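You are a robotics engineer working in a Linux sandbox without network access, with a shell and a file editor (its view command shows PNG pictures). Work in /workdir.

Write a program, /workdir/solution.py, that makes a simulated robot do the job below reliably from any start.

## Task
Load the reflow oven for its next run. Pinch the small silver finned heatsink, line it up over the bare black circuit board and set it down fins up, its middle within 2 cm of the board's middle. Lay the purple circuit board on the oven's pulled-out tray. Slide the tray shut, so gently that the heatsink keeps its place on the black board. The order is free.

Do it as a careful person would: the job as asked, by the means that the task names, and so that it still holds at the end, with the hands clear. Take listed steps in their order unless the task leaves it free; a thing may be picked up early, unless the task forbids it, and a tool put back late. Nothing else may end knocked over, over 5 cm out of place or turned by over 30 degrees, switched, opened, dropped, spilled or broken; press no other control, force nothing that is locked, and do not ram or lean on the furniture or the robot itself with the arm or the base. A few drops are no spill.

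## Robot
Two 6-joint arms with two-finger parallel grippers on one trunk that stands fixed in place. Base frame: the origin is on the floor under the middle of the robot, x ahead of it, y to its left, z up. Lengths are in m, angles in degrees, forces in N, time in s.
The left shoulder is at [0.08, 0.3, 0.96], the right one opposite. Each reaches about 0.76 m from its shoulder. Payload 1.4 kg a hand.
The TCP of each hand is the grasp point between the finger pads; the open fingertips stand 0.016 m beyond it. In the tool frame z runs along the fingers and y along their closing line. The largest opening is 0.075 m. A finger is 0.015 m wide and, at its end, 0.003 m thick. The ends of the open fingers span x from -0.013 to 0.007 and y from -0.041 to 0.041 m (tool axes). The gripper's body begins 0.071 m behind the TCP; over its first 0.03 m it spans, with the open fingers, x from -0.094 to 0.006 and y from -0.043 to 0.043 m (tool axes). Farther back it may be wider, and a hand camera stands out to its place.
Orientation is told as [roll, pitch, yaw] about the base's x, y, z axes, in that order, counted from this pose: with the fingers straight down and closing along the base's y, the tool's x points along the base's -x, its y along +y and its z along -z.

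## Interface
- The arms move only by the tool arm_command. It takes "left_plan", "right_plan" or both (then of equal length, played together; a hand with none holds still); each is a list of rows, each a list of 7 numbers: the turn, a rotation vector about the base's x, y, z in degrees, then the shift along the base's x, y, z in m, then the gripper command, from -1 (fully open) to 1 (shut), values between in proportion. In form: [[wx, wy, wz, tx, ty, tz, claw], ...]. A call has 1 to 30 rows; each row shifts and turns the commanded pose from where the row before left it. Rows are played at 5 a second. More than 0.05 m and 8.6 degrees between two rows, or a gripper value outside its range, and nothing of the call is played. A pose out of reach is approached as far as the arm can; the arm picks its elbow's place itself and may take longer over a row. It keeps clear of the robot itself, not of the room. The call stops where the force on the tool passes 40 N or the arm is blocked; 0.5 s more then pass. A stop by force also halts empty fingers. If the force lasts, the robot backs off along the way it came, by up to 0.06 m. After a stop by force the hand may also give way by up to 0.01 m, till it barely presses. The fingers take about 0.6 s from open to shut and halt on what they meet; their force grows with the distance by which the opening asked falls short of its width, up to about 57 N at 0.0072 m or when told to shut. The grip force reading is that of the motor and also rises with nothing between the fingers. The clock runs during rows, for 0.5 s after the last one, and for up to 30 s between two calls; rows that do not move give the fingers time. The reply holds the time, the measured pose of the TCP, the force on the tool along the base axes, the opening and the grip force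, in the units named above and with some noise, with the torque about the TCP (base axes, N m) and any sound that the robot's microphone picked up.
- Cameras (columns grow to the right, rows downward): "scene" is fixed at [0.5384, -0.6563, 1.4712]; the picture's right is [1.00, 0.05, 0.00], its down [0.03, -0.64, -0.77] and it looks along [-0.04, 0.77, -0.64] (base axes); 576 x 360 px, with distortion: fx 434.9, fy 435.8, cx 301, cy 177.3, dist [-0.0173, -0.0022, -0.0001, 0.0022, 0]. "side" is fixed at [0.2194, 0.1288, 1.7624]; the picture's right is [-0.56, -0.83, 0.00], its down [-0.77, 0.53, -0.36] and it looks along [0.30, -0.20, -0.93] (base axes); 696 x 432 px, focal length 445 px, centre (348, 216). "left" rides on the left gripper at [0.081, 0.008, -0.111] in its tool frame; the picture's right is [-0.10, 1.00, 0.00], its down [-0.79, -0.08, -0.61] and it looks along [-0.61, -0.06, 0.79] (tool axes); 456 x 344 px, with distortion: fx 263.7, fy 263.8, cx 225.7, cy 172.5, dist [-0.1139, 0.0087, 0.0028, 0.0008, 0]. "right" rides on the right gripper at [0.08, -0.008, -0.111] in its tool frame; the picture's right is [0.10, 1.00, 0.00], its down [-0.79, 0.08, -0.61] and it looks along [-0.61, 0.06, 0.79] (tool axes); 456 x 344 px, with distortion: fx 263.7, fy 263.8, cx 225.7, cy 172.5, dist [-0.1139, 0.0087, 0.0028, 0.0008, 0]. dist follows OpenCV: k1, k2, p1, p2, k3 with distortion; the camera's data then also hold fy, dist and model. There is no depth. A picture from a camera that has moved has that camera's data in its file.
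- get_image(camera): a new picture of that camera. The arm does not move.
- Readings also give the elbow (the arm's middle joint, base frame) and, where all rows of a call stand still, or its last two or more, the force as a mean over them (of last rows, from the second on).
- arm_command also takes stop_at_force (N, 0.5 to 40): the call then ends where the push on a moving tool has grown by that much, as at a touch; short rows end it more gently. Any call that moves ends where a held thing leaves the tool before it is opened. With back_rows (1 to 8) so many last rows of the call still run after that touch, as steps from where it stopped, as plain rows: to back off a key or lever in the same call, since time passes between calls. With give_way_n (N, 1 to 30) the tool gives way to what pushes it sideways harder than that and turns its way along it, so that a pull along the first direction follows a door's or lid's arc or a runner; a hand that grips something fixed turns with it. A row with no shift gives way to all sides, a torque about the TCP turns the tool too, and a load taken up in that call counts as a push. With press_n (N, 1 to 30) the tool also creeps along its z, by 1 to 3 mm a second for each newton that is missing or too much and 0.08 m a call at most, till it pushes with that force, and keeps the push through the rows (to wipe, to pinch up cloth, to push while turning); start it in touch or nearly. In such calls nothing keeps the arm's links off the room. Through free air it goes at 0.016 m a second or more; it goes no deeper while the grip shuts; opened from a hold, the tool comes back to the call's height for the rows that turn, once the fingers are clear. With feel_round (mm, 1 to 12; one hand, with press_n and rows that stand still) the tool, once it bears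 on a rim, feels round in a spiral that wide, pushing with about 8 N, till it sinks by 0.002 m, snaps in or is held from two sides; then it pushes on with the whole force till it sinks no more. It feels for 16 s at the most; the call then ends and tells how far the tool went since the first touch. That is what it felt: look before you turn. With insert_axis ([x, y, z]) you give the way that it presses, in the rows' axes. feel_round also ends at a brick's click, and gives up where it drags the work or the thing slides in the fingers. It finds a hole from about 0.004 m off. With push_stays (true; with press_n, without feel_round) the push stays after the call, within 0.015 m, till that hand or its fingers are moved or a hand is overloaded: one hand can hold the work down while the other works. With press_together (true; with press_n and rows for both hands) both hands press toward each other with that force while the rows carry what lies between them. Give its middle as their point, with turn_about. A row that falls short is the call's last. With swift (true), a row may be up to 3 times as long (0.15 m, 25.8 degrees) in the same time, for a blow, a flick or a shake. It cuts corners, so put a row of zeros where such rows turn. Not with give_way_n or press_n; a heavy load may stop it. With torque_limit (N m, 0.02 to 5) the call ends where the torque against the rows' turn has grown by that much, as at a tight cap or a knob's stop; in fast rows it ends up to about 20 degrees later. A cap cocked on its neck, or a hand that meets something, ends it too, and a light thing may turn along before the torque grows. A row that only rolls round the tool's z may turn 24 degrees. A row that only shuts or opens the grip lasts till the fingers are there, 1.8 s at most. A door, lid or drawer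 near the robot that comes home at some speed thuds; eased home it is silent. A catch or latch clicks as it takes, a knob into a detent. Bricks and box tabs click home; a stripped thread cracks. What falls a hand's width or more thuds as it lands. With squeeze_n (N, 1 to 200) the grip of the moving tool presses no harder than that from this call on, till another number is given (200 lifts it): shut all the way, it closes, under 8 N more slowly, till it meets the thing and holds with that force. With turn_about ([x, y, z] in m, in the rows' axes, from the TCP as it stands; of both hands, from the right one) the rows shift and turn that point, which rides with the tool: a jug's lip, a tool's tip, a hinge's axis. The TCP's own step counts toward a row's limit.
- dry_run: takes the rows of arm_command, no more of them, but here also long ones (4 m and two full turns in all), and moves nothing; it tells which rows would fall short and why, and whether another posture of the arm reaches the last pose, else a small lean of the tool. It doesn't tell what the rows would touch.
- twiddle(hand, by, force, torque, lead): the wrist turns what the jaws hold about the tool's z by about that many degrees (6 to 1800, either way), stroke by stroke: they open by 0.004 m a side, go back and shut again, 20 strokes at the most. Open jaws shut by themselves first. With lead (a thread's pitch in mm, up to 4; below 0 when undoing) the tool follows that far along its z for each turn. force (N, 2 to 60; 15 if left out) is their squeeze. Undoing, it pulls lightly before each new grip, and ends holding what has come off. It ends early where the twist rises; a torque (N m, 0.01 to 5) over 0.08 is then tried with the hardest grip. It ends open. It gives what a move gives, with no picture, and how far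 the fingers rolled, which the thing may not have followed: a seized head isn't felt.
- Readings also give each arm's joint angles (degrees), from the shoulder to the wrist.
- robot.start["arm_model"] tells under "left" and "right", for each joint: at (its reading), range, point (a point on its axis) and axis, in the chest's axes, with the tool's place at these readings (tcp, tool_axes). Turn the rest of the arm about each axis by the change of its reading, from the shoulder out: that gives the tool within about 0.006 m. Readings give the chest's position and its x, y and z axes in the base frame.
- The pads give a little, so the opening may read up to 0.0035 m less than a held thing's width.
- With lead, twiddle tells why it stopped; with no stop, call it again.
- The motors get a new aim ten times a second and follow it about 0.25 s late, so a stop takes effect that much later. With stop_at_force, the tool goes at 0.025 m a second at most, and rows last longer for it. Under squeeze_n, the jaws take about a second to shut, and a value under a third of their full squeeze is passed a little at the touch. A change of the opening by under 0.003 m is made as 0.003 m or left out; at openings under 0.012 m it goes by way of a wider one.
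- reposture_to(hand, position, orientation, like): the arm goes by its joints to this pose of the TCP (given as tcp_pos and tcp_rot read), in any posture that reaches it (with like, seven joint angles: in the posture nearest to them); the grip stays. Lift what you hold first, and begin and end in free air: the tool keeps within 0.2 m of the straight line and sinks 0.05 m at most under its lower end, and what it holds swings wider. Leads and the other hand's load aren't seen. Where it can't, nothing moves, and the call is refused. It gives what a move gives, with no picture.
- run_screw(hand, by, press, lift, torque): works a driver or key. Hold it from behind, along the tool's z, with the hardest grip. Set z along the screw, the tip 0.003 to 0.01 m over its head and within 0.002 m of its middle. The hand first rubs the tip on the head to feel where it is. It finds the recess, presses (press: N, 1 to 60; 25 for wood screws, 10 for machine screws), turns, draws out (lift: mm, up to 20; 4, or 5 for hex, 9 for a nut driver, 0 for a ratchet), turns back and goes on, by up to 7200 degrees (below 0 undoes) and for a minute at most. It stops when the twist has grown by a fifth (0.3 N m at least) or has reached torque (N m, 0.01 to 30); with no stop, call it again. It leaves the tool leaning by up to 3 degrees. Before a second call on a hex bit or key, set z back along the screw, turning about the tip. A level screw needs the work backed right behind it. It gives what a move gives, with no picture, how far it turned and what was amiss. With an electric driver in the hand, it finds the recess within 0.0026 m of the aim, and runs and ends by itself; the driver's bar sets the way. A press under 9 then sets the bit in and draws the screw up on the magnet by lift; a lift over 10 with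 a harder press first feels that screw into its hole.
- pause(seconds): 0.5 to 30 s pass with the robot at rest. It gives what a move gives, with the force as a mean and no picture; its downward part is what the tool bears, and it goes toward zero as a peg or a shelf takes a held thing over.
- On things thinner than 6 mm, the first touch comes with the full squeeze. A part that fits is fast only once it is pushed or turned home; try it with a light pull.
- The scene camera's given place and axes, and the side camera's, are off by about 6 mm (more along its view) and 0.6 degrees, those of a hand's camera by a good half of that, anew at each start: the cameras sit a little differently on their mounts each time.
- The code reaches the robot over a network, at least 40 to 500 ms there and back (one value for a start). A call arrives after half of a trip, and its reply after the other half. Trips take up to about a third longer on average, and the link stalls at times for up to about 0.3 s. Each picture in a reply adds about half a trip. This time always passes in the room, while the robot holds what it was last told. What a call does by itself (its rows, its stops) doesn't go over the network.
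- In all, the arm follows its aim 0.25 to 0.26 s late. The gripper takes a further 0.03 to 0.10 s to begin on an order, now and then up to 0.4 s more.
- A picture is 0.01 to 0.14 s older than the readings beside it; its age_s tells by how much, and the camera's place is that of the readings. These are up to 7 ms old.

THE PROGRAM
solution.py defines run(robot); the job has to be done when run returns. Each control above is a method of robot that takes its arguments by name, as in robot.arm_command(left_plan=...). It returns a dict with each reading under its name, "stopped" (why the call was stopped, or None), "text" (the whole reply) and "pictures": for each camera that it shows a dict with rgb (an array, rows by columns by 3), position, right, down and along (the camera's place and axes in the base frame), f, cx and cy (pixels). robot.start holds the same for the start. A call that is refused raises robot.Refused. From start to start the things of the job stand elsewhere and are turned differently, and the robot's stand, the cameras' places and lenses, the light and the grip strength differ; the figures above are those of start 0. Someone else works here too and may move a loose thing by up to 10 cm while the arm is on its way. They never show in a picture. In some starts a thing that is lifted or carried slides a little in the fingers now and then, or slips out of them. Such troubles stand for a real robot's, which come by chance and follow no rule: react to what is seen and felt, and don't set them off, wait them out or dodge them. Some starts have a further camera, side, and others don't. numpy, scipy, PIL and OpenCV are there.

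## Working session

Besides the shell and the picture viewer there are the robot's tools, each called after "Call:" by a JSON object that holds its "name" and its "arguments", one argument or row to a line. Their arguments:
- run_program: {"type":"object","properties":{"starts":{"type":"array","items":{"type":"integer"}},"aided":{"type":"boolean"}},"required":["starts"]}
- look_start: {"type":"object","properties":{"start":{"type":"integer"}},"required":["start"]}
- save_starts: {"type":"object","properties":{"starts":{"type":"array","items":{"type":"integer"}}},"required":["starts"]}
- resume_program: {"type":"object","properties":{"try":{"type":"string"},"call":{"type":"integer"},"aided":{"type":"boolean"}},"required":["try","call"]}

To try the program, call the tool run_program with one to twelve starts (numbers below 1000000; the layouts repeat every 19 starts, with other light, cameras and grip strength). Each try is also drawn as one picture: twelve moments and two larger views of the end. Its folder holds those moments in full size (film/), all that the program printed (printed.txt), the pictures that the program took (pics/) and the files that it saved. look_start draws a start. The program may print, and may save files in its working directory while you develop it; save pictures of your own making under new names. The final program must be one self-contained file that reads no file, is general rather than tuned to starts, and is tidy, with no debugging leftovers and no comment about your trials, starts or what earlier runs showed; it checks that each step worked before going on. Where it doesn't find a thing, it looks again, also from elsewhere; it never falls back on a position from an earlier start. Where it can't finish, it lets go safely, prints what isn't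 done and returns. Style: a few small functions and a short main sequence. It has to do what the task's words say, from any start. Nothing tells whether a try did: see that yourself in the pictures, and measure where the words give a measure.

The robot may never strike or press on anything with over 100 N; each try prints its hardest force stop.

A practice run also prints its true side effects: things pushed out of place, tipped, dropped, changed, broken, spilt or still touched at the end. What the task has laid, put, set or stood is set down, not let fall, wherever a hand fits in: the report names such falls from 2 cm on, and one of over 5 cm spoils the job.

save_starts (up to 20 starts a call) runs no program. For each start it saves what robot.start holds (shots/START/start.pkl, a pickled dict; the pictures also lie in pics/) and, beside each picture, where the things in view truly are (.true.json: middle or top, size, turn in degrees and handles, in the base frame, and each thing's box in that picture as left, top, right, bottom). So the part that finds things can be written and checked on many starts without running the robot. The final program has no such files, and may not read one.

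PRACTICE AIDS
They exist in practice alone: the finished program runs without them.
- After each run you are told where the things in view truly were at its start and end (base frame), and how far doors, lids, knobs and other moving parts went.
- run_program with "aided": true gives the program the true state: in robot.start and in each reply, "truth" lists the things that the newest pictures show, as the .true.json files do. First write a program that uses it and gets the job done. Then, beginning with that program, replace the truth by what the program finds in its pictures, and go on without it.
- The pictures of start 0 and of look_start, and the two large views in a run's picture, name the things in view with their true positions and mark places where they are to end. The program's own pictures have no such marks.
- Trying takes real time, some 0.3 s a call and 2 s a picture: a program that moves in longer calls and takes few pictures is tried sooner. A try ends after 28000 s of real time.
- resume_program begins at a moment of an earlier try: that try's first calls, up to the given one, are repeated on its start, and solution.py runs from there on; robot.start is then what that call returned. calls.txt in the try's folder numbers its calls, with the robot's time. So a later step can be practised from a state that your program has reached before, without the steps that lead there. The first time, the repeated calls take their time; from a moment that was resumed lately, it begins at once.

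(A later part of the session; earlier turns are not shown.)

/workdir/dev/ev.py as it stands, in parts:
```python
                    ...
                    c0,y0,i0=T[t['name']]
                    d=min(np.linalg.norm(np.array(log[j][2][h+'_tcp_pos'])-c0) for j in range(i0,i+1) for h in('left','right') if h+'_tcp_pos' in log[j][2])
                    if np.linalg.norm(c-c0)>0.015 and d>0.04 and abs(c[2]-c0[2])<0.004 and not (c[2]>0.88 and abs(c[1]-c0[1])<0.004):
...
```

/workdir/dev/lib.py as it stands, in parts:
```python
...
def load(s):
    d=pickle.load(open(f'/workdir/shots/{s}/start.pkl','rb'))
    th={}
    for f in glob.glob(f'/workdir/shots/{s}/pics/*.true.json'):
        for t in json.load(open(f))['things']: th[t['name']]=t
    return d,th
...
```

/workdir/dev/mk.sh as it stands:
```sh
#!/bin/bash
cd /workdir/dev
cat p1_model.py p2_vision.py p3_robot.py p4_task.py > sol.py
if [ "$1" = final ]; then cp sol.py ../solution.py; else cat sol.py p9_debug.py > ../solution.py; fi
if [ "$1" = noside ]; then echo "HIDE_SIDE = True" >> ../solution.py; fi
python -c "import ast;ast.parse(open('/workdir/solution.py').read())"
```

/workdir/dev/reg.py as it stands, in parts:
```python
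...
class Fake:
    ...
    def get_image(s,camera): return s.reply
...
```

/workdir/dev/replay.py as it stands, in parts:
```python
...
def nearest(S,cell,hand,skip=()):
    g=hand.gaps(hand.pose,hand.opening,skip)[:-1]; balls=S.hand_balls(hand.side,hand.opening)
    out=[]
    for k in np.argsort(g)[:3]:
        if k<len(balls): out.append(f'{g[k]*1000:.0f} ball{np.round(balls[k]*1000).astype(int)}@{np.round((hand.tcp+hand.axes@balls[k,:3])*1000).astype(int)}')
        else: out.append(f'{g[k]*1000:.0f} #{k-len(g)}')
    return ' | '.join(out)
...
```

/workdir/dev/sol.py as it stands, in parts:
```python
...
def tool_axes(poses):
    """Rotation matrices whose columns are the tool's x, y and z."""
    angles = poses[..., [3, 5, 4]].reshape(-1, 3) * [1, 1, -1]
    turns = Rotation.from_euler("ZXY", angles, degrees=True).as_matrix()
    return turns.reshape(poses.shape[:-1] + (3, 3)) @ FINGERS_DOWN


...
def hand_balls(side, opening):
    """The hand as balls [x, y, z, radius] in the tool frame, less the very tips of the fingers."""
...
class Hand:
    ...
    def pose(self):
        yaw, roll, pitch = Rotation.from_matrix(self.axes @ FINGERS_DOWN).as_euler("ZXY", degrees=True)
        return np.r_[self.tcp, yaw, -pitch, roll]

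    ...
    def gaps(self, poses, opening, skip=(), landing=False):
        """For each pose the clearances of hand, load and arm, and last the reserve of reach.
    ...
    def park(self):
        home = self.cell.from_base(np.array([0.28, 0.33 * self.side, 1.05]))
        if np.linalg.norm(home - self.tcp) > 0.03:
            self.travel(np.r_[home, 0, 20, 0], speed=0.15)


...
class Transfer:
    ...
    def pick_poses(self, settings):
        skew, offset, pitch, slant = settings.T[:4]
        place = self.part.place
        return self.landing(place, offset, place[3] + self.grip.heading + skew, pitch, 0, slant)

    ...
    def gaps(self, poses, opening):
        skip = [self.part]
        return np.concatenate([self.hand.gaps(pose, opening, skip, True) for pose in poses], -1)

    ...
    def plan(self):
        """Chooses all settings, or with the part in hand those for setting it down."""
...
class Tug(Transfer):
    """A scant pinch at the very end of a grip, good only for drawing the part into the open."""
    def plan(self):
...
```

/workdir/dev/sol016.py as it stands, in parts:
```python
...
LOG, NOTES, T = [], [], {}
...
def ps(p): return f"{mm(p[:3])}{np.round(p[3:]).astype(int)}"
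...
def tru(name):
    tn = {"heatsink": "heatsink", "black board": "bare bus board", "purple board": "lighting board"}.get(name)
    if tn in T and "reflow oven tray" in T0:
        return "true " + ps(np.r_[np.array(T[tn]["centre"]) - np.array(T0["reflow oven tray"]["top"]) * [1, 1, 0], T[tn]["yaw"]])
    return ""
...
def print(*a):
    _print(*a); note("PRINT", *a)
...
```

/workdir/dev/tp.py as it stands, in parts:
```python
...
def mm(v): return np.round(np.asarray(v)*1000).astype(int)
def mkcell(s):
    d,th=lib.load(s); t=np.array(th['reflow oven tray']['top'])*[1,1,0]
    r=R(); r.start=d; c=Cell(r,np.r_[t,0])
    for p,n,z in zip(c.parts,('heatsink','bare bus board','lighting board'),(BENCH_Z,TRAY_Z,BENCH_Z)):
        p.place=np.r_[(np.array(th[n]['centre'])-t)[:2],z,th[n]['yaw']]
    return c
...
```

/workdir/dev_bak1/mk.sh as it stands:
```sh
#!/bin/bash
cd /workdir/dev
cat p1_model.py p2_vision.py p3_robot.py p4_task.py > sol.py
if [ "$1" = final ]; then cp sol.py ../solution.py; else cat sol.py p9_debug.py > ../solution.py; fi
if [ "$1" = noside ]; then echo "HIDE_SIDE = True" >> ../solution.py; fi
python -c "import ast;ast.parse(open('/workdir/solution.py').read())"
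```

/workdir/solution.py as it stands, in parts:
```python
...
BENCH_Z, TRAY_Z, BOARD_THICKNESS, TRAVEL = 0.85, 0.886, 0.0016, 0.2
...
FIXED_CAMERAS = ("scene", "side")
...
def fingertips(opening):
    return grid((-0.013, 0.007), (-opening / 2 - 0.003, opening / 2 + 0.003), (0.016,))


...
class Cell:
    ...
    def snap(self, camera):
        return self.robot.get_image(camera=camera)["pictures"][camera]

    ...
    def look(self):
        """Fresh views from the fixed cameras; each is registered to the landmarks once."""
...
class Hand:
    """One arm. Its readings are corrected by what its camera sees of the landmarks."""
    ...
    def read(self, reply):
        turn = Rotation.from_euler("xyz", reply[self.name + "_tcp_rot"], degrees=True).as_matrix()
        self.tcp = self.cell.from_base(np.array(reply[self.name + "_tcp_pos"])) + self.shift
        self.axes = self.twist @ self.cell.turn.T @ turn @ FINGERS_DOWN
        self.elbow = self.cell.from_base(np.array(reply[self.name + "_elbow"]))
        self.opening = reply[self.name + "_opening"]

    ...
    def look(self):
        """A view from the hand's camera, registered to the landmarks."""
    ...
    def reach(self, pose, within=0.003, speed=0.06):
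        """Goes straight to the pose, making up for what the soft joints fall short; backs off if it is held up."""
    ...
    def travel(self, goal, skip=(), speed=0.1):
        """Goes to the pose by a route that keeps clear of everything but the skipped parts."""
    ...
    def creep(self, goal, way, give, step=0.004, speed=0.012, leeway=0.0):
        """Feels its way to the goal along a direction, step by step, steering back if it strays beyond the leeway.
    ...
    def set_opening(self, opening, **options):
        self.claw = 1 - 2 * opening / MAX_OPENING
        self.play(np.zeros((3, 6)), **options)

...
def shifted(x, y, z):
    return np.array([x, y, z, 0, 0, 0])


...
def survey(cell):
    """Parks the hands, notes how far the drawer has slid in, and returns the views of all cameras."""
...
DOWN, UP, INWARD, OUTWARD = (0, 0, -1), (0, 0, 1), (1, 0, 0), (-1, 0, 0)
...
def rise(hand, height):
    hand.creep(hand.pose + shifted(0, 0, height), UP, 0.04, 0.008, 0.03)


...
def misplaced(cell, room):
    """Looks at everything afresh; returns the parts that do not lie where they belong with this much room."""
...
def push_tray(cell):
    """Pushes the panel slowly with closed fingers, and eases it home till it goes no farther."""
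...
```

```bash
cd /workdir/dev && sed -i "s/d=min(np.linalg.norm(np.array(log\[j\]\[2\]\[h+'_tcp_pos'\])-c0) for j in range(i0,i+1) for h in('left','right') if h+'_tcp_pos' in log\[j\]\[2\])/d=min([np.linalg.norm(np.array(log[j][2][h+'_tcp_pos'])-c0) for j in range(i0,i+1) for h in('left','right') if h+'_tcp_pos' in log[j][2]]+[1])/" ev.py && python ev.py
```

```text
005_start10 53 heats [ -34 -255  861] 103 -> [ -57 -311] 104 d 61 hand 70
006_start13 55 heats [-127 -374  861] -30 -> [-115 -432] -30 d 59 hand 80
006_start13 56 heats [-115 -432  861] -30 -> [-110 -456] -33 d 25 hand 113
006_start7 86 heats [-26  59 936] 73 -> [-28 -30] 84 d 89 hand 109
007_start2 13 light [-153  262  857] 112 -> [-133  322] 111 d 63 hand 83
007_start3 13 light [-157  238  857] -47 -> [-96 232] -63 d 61 hand 78
007_start3 14 light [-96 232 857] -63 -> [-79 231] -61 d 17 hand 111
008_start13 89 heats [-127 -374  861] -30 -> [ -78 -361] -33 d 51 hand 72
011_start23 21 light [-46 206 857] -104 -> [  8 184] -105 d 58 hand 77
011_start25 19 light [-157  207  857] 158 -> [-144  235] 157 d 31 hand 63
011_start28 77 heats [-150 -231  861] -166 -> [-153 -305] -169 d 74 hand 81
012_start38 93 heats [ -23 -198  861] 110 -> [ -86 -208] 115 d 64 hand 85
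012_start38 94 heats [ -86 -208  861] 115 -> [-116 -213] 119 d 30 hand 85
012_start41 3 light [-157  238  857] -47 -> [-127  245] -47 d 31 hand 100
012_start41 54 light [  4  99 922] -133 -> [-14  49] -142 d 53 hand 40
012_start51 16 light [-36 192 857] -59 -> [-41 128] -58 d 64 hand 77
013_start18 194 heats [ -33 -141  897] 52 -> [ -40 -111] 49 d 31 hand 92
013_start2 22 heats [  -6 -181  861] 63 -> [ -17 -244] 65 d 64 hand 76
013_start2 24 heats [ -18 -247  861] 65 -> [ -22 -269] 64 d 22 hand 63
016_start13 21 light [-36 192 857] -59 -> [-11 135] -59 d 62 hand 96
016_start13 22 light [-11 135 857] -59 -> [  0 111] -60 d 26 hand 148
016_start4 22 light [-46 206 857] -104 -> [-39 144] -107 d 62 hand 82
016_start4 23 light [-39 144 857] -107 -> [-37 128] -107 d 16 hand 118
52
```

```bash
cd /workdir/dev && cat > ut2.py <<'E'
import lib, sys
from sol import *
from tp import mkcell, mm
def which(h,pose,op,skip):
    g=h.gaps(pose,op,skip,True); b=hand_balls(h.side,op); k=g.argmin()
    return f"{g[k]*1e3:.0f}"+(f"ball{mm(b[k,:3])}@{mm(pose[:3]+tool_axes(pose)@b[k,:3])}" if k<len(b) else f"#{k-len(g)}")
for s,pl in ((13,[-.041,.128,.85,-58]),(13,[0,.111,.85,-60]),(4,[-.037,.128,.85,-107])):
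    c=mkcell(s); p=c.purple; p.place=np.array(pl); h=c.hands[0]; print(pl,c.origin)
    for g in [replace(g,opening=g.width+.018) for g in p.grips]+p.spare_grips:
        t=Tug(h,p,g,None).plan(); a,b=t.pick_poses(t.settings)
        print(' ',g.point[:2],g.heading,t.settings,np.round(a[3:]),which(h,a,g.opening,[p]),which(h,b,g.opening,[p]),which(h,a+t.shift,g.opening,[p]))
E
python ut2.py
```

```text
[-0.041, 0.128, 0.85, -58] [0.64 0.05 0.  ]
  (-0.006, 0.0225) 0 [ 1.5    0.024 51.094  0.546] [-56.  51.   0.] -2ball[-20 -22   3]@[-52 148 883] 13ball[-40 -41 -42]@[-92 174 967] 6ball[  50    8 -121]@[-105  326  907]
  (-0.006, 0.0225) 180 [-14.596  -0.024 -15.348  -0.891] [107. -15.   0.] -1#-6 4#-1 0#-1
  (-0.038, -0.0025) 90 [-19.431  -0.016  19.614   0.125] [13. 20.  0.] -7ball[  7 -28 -12]@[-59 137 879] 1#-1 10#-1
  (-0.038, -0.0025) 270 [18.714  0.016  6.271 -0.076] [-129.    6.    0.] -10#-1 -16#-1 -9#-1
  (0.033, 0.008) 0 [-11.257   0.002  41.828   0.601] [-69.  42.   0.] -14ball[  7 -22   3]@[-42 108 864] 4#-1 -4ball[-20 -22   3]@[-35 134 882]
  (0.033, 0.008) 180 [-17.646  -0.002 -30.     -0.81 ] [104. -30.   0.] -12#-9 3#-1 -10ball[ 7 22  3]@[-38 140 875]
[0, 0.111, 0.85, -60] [0.64 0.05 0.  ]
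  (-0.006, 0.0225) 0 [ 4.02   0.024 37.353  1.   ] [-56.  37.   0.] -9#-7 3#-1 -1#-1
  (-0.006, 0.0225) 180 [ -4.534  -0.024 -30.     -1.   ] [115. -30.   0.] -11ball[ 7 22  3]@[-13 133 875] 1#-1 -0#-1
  (-0.038, -0.0025) 90 [-25.     -0.016  35.409   0.345] [ 5. 35.  0.] -14ball[  7 -21   3]@[-16 129 864] 15ball[  38    8 -121]@[-128  142  987] 10ball[  7 -34 -27]@[-33 159 888]
  (-0.038, -0.0025) 270 [23.674  0.016  6.41  -0.871] [-126.    6.    0.] -32#-1 -26#-1 -29#-1
  (0.033, 0.008) 0 [ 8.884  0.002 41.908  1.   ] [-51.  42.   0.] -14ball[  7 -22   3]@[ -1  83 864] 6#-1 -14ball[  7 -22   3]@[ -1 128 864]
  (0.033, 0.008) 180 [ -6.241  -0.002 -30.     -1.   ] [114. -30.   0.] -15ball[-40   0 -12]@[  5 127 865] -3#-1 -12#-8
[-0.037, 0.128, 0.85, -107] [0.49 0.1  0.  ]
  (-0.006, 0.0225) 0 [19.162  0.024 36.908  0.223] [-88.  37.   0.] -5ball[-20 -22   3]@[-28 139 881] 11#-1 1ball[  90    9 -122]@[ -3 348 915]
  (-0.006, 0.0225) 180 [  1.633  -0.024 -30.      0.903] [ 75. -30.   0.] -11ball[  7 -22   3]@[ 13 138 875] 4#-1 -0ball[-88  41 -42]@[-20 301 867]
  (-0.038, -0.0025) 90 [-25.      0.016  51.208  -1.   ] [-42.  51.   0.] -0ball[-20 -21   3]@[-53 150 882] 14ball[  6 -45 -90]@[-96 179 960] 11ball[  7 -21   3]@[-65 206 861]
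  (-0.038, -0.0025) 270 [-25.     -0.016 -28.329   0.262] [138. -28.   0.] -13#-1 -13#-1 -6#-1
  (0.033, 0.008) 0 [13.931  0.002 41.886  0.486] [-93.  42.   0.] -14ball[  7 -22   3]@[-60 108 864] 13#-1 -8#-6
  (0.033, 0.008) 180 [11.858 -0.002 35.595 -1.   ] [85. 36.  0.] -15ball[  7 -22   3]@[-17  83 865] 4#-1 -15ball[  7 -22   3]@[-17 128 865]
```

```bash
cd /workdir/dev && python - <<'E'
import lib
d,th=lib.load(0)
for n in ('lighting board','heatsink','bare bus board','reflow oven tray','reflow oven drawer','reflow oven'):
    if n in th: print(th[n])
print(list(th))
for s in range(19):
    d,th=lib.load(s); t=th['reflow oven tray']['top']; f=lambda n:[round((th[n]['centre'][k]-t[k])*1000) for k in (0,1)]+[round(th[n]['yaw'])]
    print(s,t[:2],'P',f('lighting board'),'H',f('heatsink'),'B',f('bare bus board'))
E
```

```text
{'name': 'lighting board', 'centre': [0.479, 0.145, 0.857], 'size': [0.09, 0.06, 0.014], 'yaw': -171.0, 'tilt': 0, 'foot_top_z': [0.85, 0.864], 'box': [15, 188, 96, 259]}
{'name': 'heatsink', 'centre': [0.617, -0.248, 0.861], 'size': [0.05, 0.04, 0.022], 'yaw': 110.0, 'tilt': 0, 'foot_top_z': [0.85, 0.872]}
{'name': 'bare bus board', 'centre': [0.683, -0.096, 0.887], 'size': [0.09, 0.06, 0.002], 'yaw': 153.0, 'tilt': 0, 'foot_top_z': [0.886, 0.888]}
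{'name': 'reflow oven tray', 'top': [0.64, -0.05, 0.886], 'size': [0.24, 0.14], 'yaw': -90.0}
{'name': 'reflow oven drawer', 'centre': [0.595, -0.05, 0.899], 'handles': [[0.488, -0.05, 0.9]], 'moves': 'slides', 'axis': [-1.0, 0.0, 0.0], 'now': 0.2, 'shut_open': [0.0, 0.2], 'box': [-18, 260, 123, 369]}
['heatsink', 'bare bus board', 'lighting board', 'reflow oven tray', 'reflow oven drawer', 'stencil printer lid', 'stencil squeegee', 'inspection microscope  switch', 'inspection microscope save button', 'reflow oven power switch', 'reflow oven start button', 'inspection microscope']
0 [0.64, -0.05] P [-161, 195, -171] H [-23, -198, 110] B [43, -46, 153]
1 [0.54, 0.15] P [-56, 211, -165] H [-126, -238, 65] B [9, -108, -84]
2 [0.59, 0.0] P [-153, 262, 112] H [-6, -181, 63] B [19, 25, 119]
3 [0.59, 0.0] P [-157, 238, -47] H [-135, -339, 133] B [-13, 17, 112]
4 [0.49, 0.1] P [-46, 206, -104] H [-84, -356, -10] B [6, 16, -49]
5 [0.59, -0.05] P [-22, 190, -139] H [4, -350, -85] B [43, -6, 158]
6 [0.59, 0.0] P [-157, 207, 158] H [-19, -347, 16] B [24, -11, 158]
7 [0.59, 0.05] P [-130, 266, -91] H [-140, -377, 17] B [-31, 6, -3]
8 [0.54, -0.05] P [-39, 250, 84] H [-34, -200, -113] B [-37, -23, 100]
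9 [0.59, -0.05] P [-134, 247, 117] H [-150, -231, -166] B [-27, -113, -145]
10 [0.59, 0.0] P [-120, 250, 3] H [-34, -255, 103] B [11, -31, 129]
11 [0.64, -0.05] P [-32, 251, 154] H [-91, -364, 106] B [-15, -100, -168]
12 [0.59, 0.1] P [-20, 245, -48] H [-132, -336, -23] B [46, -114, 101]
13 [0.64, 0.05] P [-36, 192, -59] H [-127, -374, -30] B [37, -26, -117]
14 [0.64, 0.0] P [-161, 372, -171] H [-79, -361, -53] B [-36, -112, 96]
15 [0.59, 0.05] P [-166, 151, 62] H [-104, -339, 70] B [32, -6, -78]
16 [0.54, 0.15] P [-48, 212, 135] H [-79, -326, 149] B [-29, -35, -132]
17 [0.54, 0.15] P [-92, 218, -113] H [-170, -305, -123] B [16, -52, 11]
18 [0.59, 0.0] P [-170, 102, 109] H [-32, -192, 97] B [-8, -26, -154]
```

```bash
cd /workdir/dev && sed -n 1,60p ../runs/016_start13/calls.txt | cut -c1-110; grep -v "reg True" ../runs/016_start13/notes.txt | head -30 | cut -c1-180
```

```text
1 1.9 s arm_command
2 3.1 s arm_command
3 4.5 s arm_command
4 6.0 s arm_command
5 7.2 s arm_command
6 8.2 s arm_command
7 9.2 s arm_command
8 10.3 s arm_command
9 11.5 s arm_command
10 13.1 s arm_command
11 14.8 s arm_command
12 14.9 s get_image
13 15.3 s get_image
14 15.6 s get_image
15 15.9 s get_image
16 21.6 s arm_command
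17 24.5 s arm_command
18 26.3 s arm_command
19 26.4 s get_image
20 31.1 s arm_command
21 33.0 s arm_command
22 34.5 s arm_command
23 35.7 s arm_command
24 35.8 s get_image
25 37.1 s arm_command
26 38.7 s arm_command
27 40.5 s arm_command
28 42.0 s arm_command
29 43.2 s arm_command
30 44.4 s arm_command
31 45.7 s arm_command
32 47.7 s arm_command
[1]   search cell 2 views [636  52   0][1] q0.55 next0.39 
[5] travel left [-353  282 1050][ 0 20  0] off [ 0  0 -5][ 1 -1  0] least 52
[12] travel right [-361 -378 1050][ 0 20  0] off [-3  0  0][0 0 0] least 24
[16]   search ? 4 views [3 5 0][0] q0.79 next0.37 
[16]   search purpl 4 views [-36 192 850][-60] q0.67 next0.32 true [-36 192 857][-59]
[16]   search heats 4 views [ 32 -27 888][137] q0.59 next0.32 true [-127 -374  861][-30]
[16]   search heats 4 views [-126 -372  850][150] q0.79 next0.56 true [-127 -374  861][-30]
[16]   search black 4 views [ 37 -26 886][-117] q0.79 next0.23 true [ 37 -26 887][-117]
[19] travel left [-59 257 946][-31  32   0] off [ 4 -1  3][0 1 0] least 44
[20]   measure purpl True q0.93 dep35 d23 moved [ 0  0 -1] [-0.5  0.5] [-36 192 850][-60] true [-36 192 857][-59]
[21] opening left 28 -> 28
[24] travel left [-54 267 911][-54  32   0] off [1 0 3][0 0 0] least 37
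[30] creep left (0, 0, -1) off [-1  3  1][0 0 0] wound 0
[32] creep left (0, 0, -1) off [1 0 0][0 0 0] wound 0
[32] lower left [-35 234 871][-54  32   0] off [ 1  0 -1][0 0 0]
[33] opening left 0 -> 0
[33] Traceback (most recent call last):
  File "solution.py", line 1397, in run
    _run(Spy(robot))
    ~~~~^^^^^^^^^^^^
  File "solution.py", line 1311, in run
    undone = [f"the {part.name} is not in place" for part in load_tray(cell)]
                                                             ~~~~~~~~~^^^^^^
  File "solution.py", line 1420, in load_tray
    pinch(t); draw_out(t); recover(cell, None); hand.look(); part.place = old
    ~~~~~^^^
  File "solution.py", line 1141, in pinch
    raise Setback(f"the fingers closed to {hand.opening:.3f} m, not on the {part.name}")
<run_path>.Setback: the fingers closed to 0.000 m, not on the purple board
```

```bash
cd /workdir/dev && cat > pre_resume.py <<'E'

class Resumed:
    def __init__(s, robot):
        s.robot, s.Refused = robot, robot.Refused
        st = dict(robot.arm_command(left_plan=[[0, 0, 0, -0.012, 0.006, 0.02, -1]] * 6, right_plan=[[0, 0, 0, 0, 0, 0, -1]] * 6))
        st["pictures"], truth = {}, []
        for n in FIXED_CAMERAS:
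            try: r = robot.get_image(camera=n)
            except robot.Refused: continue
            st["pictures"][n] = r["pictures"][n]; truth += r.get("truth") or []
        st["truth"] = truth; s.start = st
    def __getattr__(s, n): return getattr(s.robot, n)
_run2 = run
def run(robot): _run2(Resumed(robot))
E
cat > pre_shut.py <<'E'

def load_tray(cell):
    survey(cell); print(tru("purple board"))
    f = Hand.move
    def move(h, *a):
        f(h, *a)
        if h.claw > 0 and len(LOG) % 3 == 0:
            F = LOG[-1][2]["left_contact_force"]; cell.snap("scene"); print(mm(h.tcp[0]), F, tru("purple board"), T["reflow oven drawer"]["now"])
    Hand.move = move
    try: push_tray(cell)
    except Setback as e: print(e)
    Hand.move = f
    survey(cell); print(tru("purple board")); return [cell.purple]
E
./mk.sh && cat pre_resume.py pre_shut.py >> ../solution.py
```

```text
(no output)
```

Call:
{"name": "resume_program", "arguments": {
  "try": "016_start13",
  "call": 24,
  "aided": true
}}

```text
start 13: the program ran to its end; ended at 112 s after 65 calls; force stops 1, the hardest at 40 N; side effects: none; picture: runs/018_start13/film.png
truly, at the start (base frame, m): heatsink middle [0.513, -0.324, 0.861], turned -30.0 degrees; bare bus board middle [0.677, 0.024, 0.887], turned -117.0 degrees; lighting board middle [0.604, 0.242, 0.857], turned -59.0 degrees; reflow oven tray top [0.64, 0.05, 0.886], turned -90.0 degrees; reflow oven drawer middle [0.595, 0.05, 0.899], slid to 0.2 (shut 0.0, open 0.2); stencil printer lid middle [0.653, 0.47, 0.884], turned to -0.0 degrees (shut 0.0, open 100.0); crimper lever middle [0.603, -0.6, 1.033], turned to -38.0 degrees (shut -38.0, open 2.0); stencil squeegee middle [0.669, 0.54, 0.913], slid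 to 0.0 (shut 0.0, open 0.14); inspection microscope save button middle [0.705, -0.39, 0.883], slid to -0.0 (shut 0.0, open 0.003); silicone mat middle [0.57, -0.88, 0.852], turned -90.0 degrees
truly, at the end (base frame, m): heatsink middle [0.513, -0.324, 0.861], turned -30.0 degrees; lighting board middle [0.706, 0.166, 0.857], turned -105.0 degrees; reflow oven drawer middle [0.756, 0.05, 0.899], slid to 0.0389 (shut 0.0, open 0.2); crimper lever middle [0.603, -0.6, 1.033], turned to -38.0 degrees (shut -38.0, open 2.0); stencil printer lid middle [0.653, 0.47, 0.884], turned to -0.0 degrees (shut 0.0, open 100.0)
truly, parts that move: reflow oven drawer slides from 0 (shut) to 200 (open) mm: 200 at the start, 38.8 to 200 on the way, 38.9 at the end; stencil printer lid turns from 0 (shut) to 100 (open) degrees: -0 at the start, -0 to -0 on the way, -0 at the end; crimper lever turns from -38 (shut) to 2 (open) degrees: -38 at the start, -38 to -38 on the way, -38 at the end; stencil squeegee slides from 0 (shut) to 140 (open) mm: 0 at the start, 0 to 0 on the way, 0 at the end; inspection microscope save button slides from 0 (shut) to 3 (open) mm: -0 at the start, -0 to -0 on the way, -0 at the end; inspection microscope  switch turns from -7 (shut) to 7 (open) degrees: -7 at the start, -7 to -7 on the way, -7 at the end; reflow oven start button slides from 0 (shut) to 3 (open) mm: -0 at the start, -0 to -0 on the way, -0 at the end; reflow oven power switch turns from -7 (shut) to 7 (open) degrees: -7 at the start, -7 to -7 on the way, -7 at the end
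true [  0 111 857][-60]
-155 [0.6, -1.2, -1.6] true [  0 111 857][-60] 0.2
-135 [-5.3, 0.6, 0.5] true [  0 111 857][-60] 0.2
-120 [-11.3, 1.5, 3.2] true [  0 111 857][-60] 0.1903
-100 [-13.1, 2.2, 2.8] true [  0 111 857][-60] 0.1706
-81 [-11.9, 2.5, 2.2] true [  0 111 857][-60] 0.1517
-62 [-12.6, 2.2, 2.1] true [  1 111 857][-61] 0.1318
-41 [-13.6, 2.5, 2.5] true [ 17 111 857][-69] 0.1112
-22 [-13.8, 1.4, 2.9] true [ 30 112 857][-79] 0.0922
-3 [-12.9, 2.6, 3.2] true [ 41 114 857][-89] 0.0732
17 [-13.8, 2.3, 2.9] true [ 55 115 857][-101] 0.0526
32 [-24.5, 4.9, 6.0] true [ 66 116 857][-105] 0.0388
the left arm was stopped: stopped in row 4 (left hand): the force on the tool passed its limit at 40 N (the readings are from after the stop); the commanded pose is now the measured one
true [ 66 116 857][-105]
Not done: the purple board is not in place; the tray is not shut.
calls 63 cpu 3
```

```bash
cd /workdir/dev && cat > pre_probe.py <<'E'

def load_tray(cell):
    misplaced(cell, 0.005); h = cell.hands[0]
    for yaw, pitch, roll, op in [(-80, 30, 0, 0.028), (-80, 46, 0, 0.028), (0, 10, -30, 0), (0, 10, -45, 0), (0, 10, -58, 0), (0, 10, -58, 0.075), (90, -20, 0, 0.028), (90, -33, 0, 0.028), (90, -45, 0, 0.028)]:
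        try:
            pose = np.array([-0.01, 0, 0, yaw, pitch, roll]); ax = tool_axes(pose); tips = fingertips(op) @ ax.T
            low = tips[tips[:, 2] < tips[:, 2].min() + 0.018]
            pose[2] = BENCH_Z - tips[:, 2].min(); pose[1] = 0.175 - low[:, 1].min()
            up = pose + shifted(0, 0.0, 0.035)
            h.set_opening(op); h.travel(up + shifted(0, 0, 0.02)); v = h.look(); h.reach(up); v = h.look()
            s = h.creep(pose - shifted(0, 0, 0.01), DOWN, 0.006); h.move(shifted(0, 0, s), 0.05)
            z0 = (h.tcp + fingertips(op) @ h.axes.T)[:, 2].min()
            h.reach(h.pose + shifted(0, 0, 0.004), 0.001); v = h.look()
            s = h.creep(h.pose - shifted(0, 0.09, 0), (0, -1, 0), 0.007, step=0.003)
            tp = h.tcp + fingertips(op) @ h.axes.T; b = hand_balls(1, op); bp = h.tcp + b[:, :3] @ h.axes.T
            print(yaw, pitch, roll, op, "pose", ps(h.pose), "touch z", mm(z0), "tips", mm(tp[np.argsort(tp[:, 2])[:4], 1:]).tolist(), "F", LOG[-1][2]["left_contact_force"], v.registered)
            cell.snap("scene"); h.look()
            h.move(shifted(0, s + 0.03, 0.003), 0.05); h.move(shifted(0, 0.01, 0.05), 0.05)
        except Setback as e:
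            print(yaw, pitch, roll, e); h.move(shifted(0, 0.02, 0.04), 0.05)
    return [cell.purple]
E
./mk.sh && cat pre_probe.py >> ../solution.py
```

```text
(no output)
```

Call:
{"name": "run_program", "arguments": {
  "starts": [15],
  "aided": true
}}

```text
start 15: the program ran to its end; ended at 69 s after 32 calls; force stops 0; side effects: none; picture: runs/019_start15/film.png
truly, at the start (base frame, m): heatsink middle [0.486, -0.289, 0.861], turned 70.0 degrees; bare bus board middle [0.622, 0.044, 0.887], turned -78.0 degrees; lighting board middle [0.424, 0.201, 0.857], turned 62.0 degrees; reflow oven tray top [0.59, 0.05, 0.886], turned -90.0 degrees; reflow oven drawer middle [0.545, 0.05, 0.899], slid to 0.2 (shut 0.0, open 0.2); stencil printer lid middle [0.603, 0.47, 0.884], turned to -0.0 degrees (shut 0.0, open 100.0); stencil squeegee middle [0.619, 0.54, 0.913], slid to 0.0 (shut 0.0, open 0.14); crimper lever middle [0.553, -0.6, 1.033], turned to -38.0 degrees (shut -38.0, open 2.0); inspection microscope save button middle [0.655, -0.39, 0.883], slid to -0.0 (shut 0.0, open 0.003); reflow oven start button middle [0.686, 0.0, 1.022], slid to -0.0 (shut 0.0, open 0.003); inspection microscope  switch middle [0.665, -0.262, 0.885], turned to -7.0 degrees (shut -7.0, open 7.0)
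truly, at the end (base frame, m): heatsink middle [0.486, -0.289, 0.861], turned 70.0 degrees; bare bus board middle [0.622, 0.044, 0.887], turned -78.0 degrees; lighting board middle [0.424, 0.201, 0.857], turned 62.0 degrees; reflow oven tray top [0.59, 0.05, 0.886], turned -90.0 degrees; reflow oven drawer middle [0.545, 0.05, 0.899], slid to 0.2 (shut 0.0, open 0.2); crimper lever middle [0.553, -0.6, 1.033], turned to -38.0 degrees (shut -38.0, open 2.0); stencil printer lid middle [0.603, 0.47, 0.884], turned to -0.0 degrees (shut 0.0, open 100.0); inspection microscope save button middle [0.655, -0.39, 0.883], slid to -0.0 (shut 0.0, open 0.003); inspection microscope  switch middle [0.665, -0.262, 0.885], turned to -7.0 degrees (shut -7.0, open 7.0); stencil squeegee middle [0.619, 0.54, 0.913], slid to 0.0 (shut 0.0, open 0.14)
truly, parts that move: reflow oven drawer slides from 0 (shut) to 200 (open) mm: 200 at the start, 200 to 200 on the way, 200 at the end; stencil printer lid turns from 0 (shut) to 100 (open) degrees: -0 at the start, -0 to -0 on the way, -0 at the end; stencil squeegee slides from 0 (shut) to 140 (open) mm: 0 at the start, 0 to 0 on the way, 0 at the end; crimper lever turns from -38 (shut) to 2 (open) degrees: -38 at the start, -38 to -38 on the way, -38 at the end; inspection microscope save button slides from 0 (shut) to 3 (open) mm: -0 at the start, -0 to -0 on the way, -0 at the end; reflow oven start button slides from 0 (shut) to 3 (open) mm: -0 at the start, -0 to -0 on the way, -0 at the end; inspection microscope  switch turns from -7 (shut) to 7 (open) degrees: -7 at the start, -7 to -7 on the way, -7 at the end
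-80 30 0 no clear way for the left hand
-80 46 0 no clear way for the left hand
0 10 -30 no clear way for the left hand
0 10 -45 no clear way for the left hand
0 10 -58 no clear way for the left hand
0 10 -58 no clear way for the left hand
90 -20 0 no clear way for the left hand
90 -33 0 no clear way for the left hand
90 -45 0 no clear way for the left hand
Not done: the purple board is not in place; the tray is not shut.
calls 33 cpu 37
```

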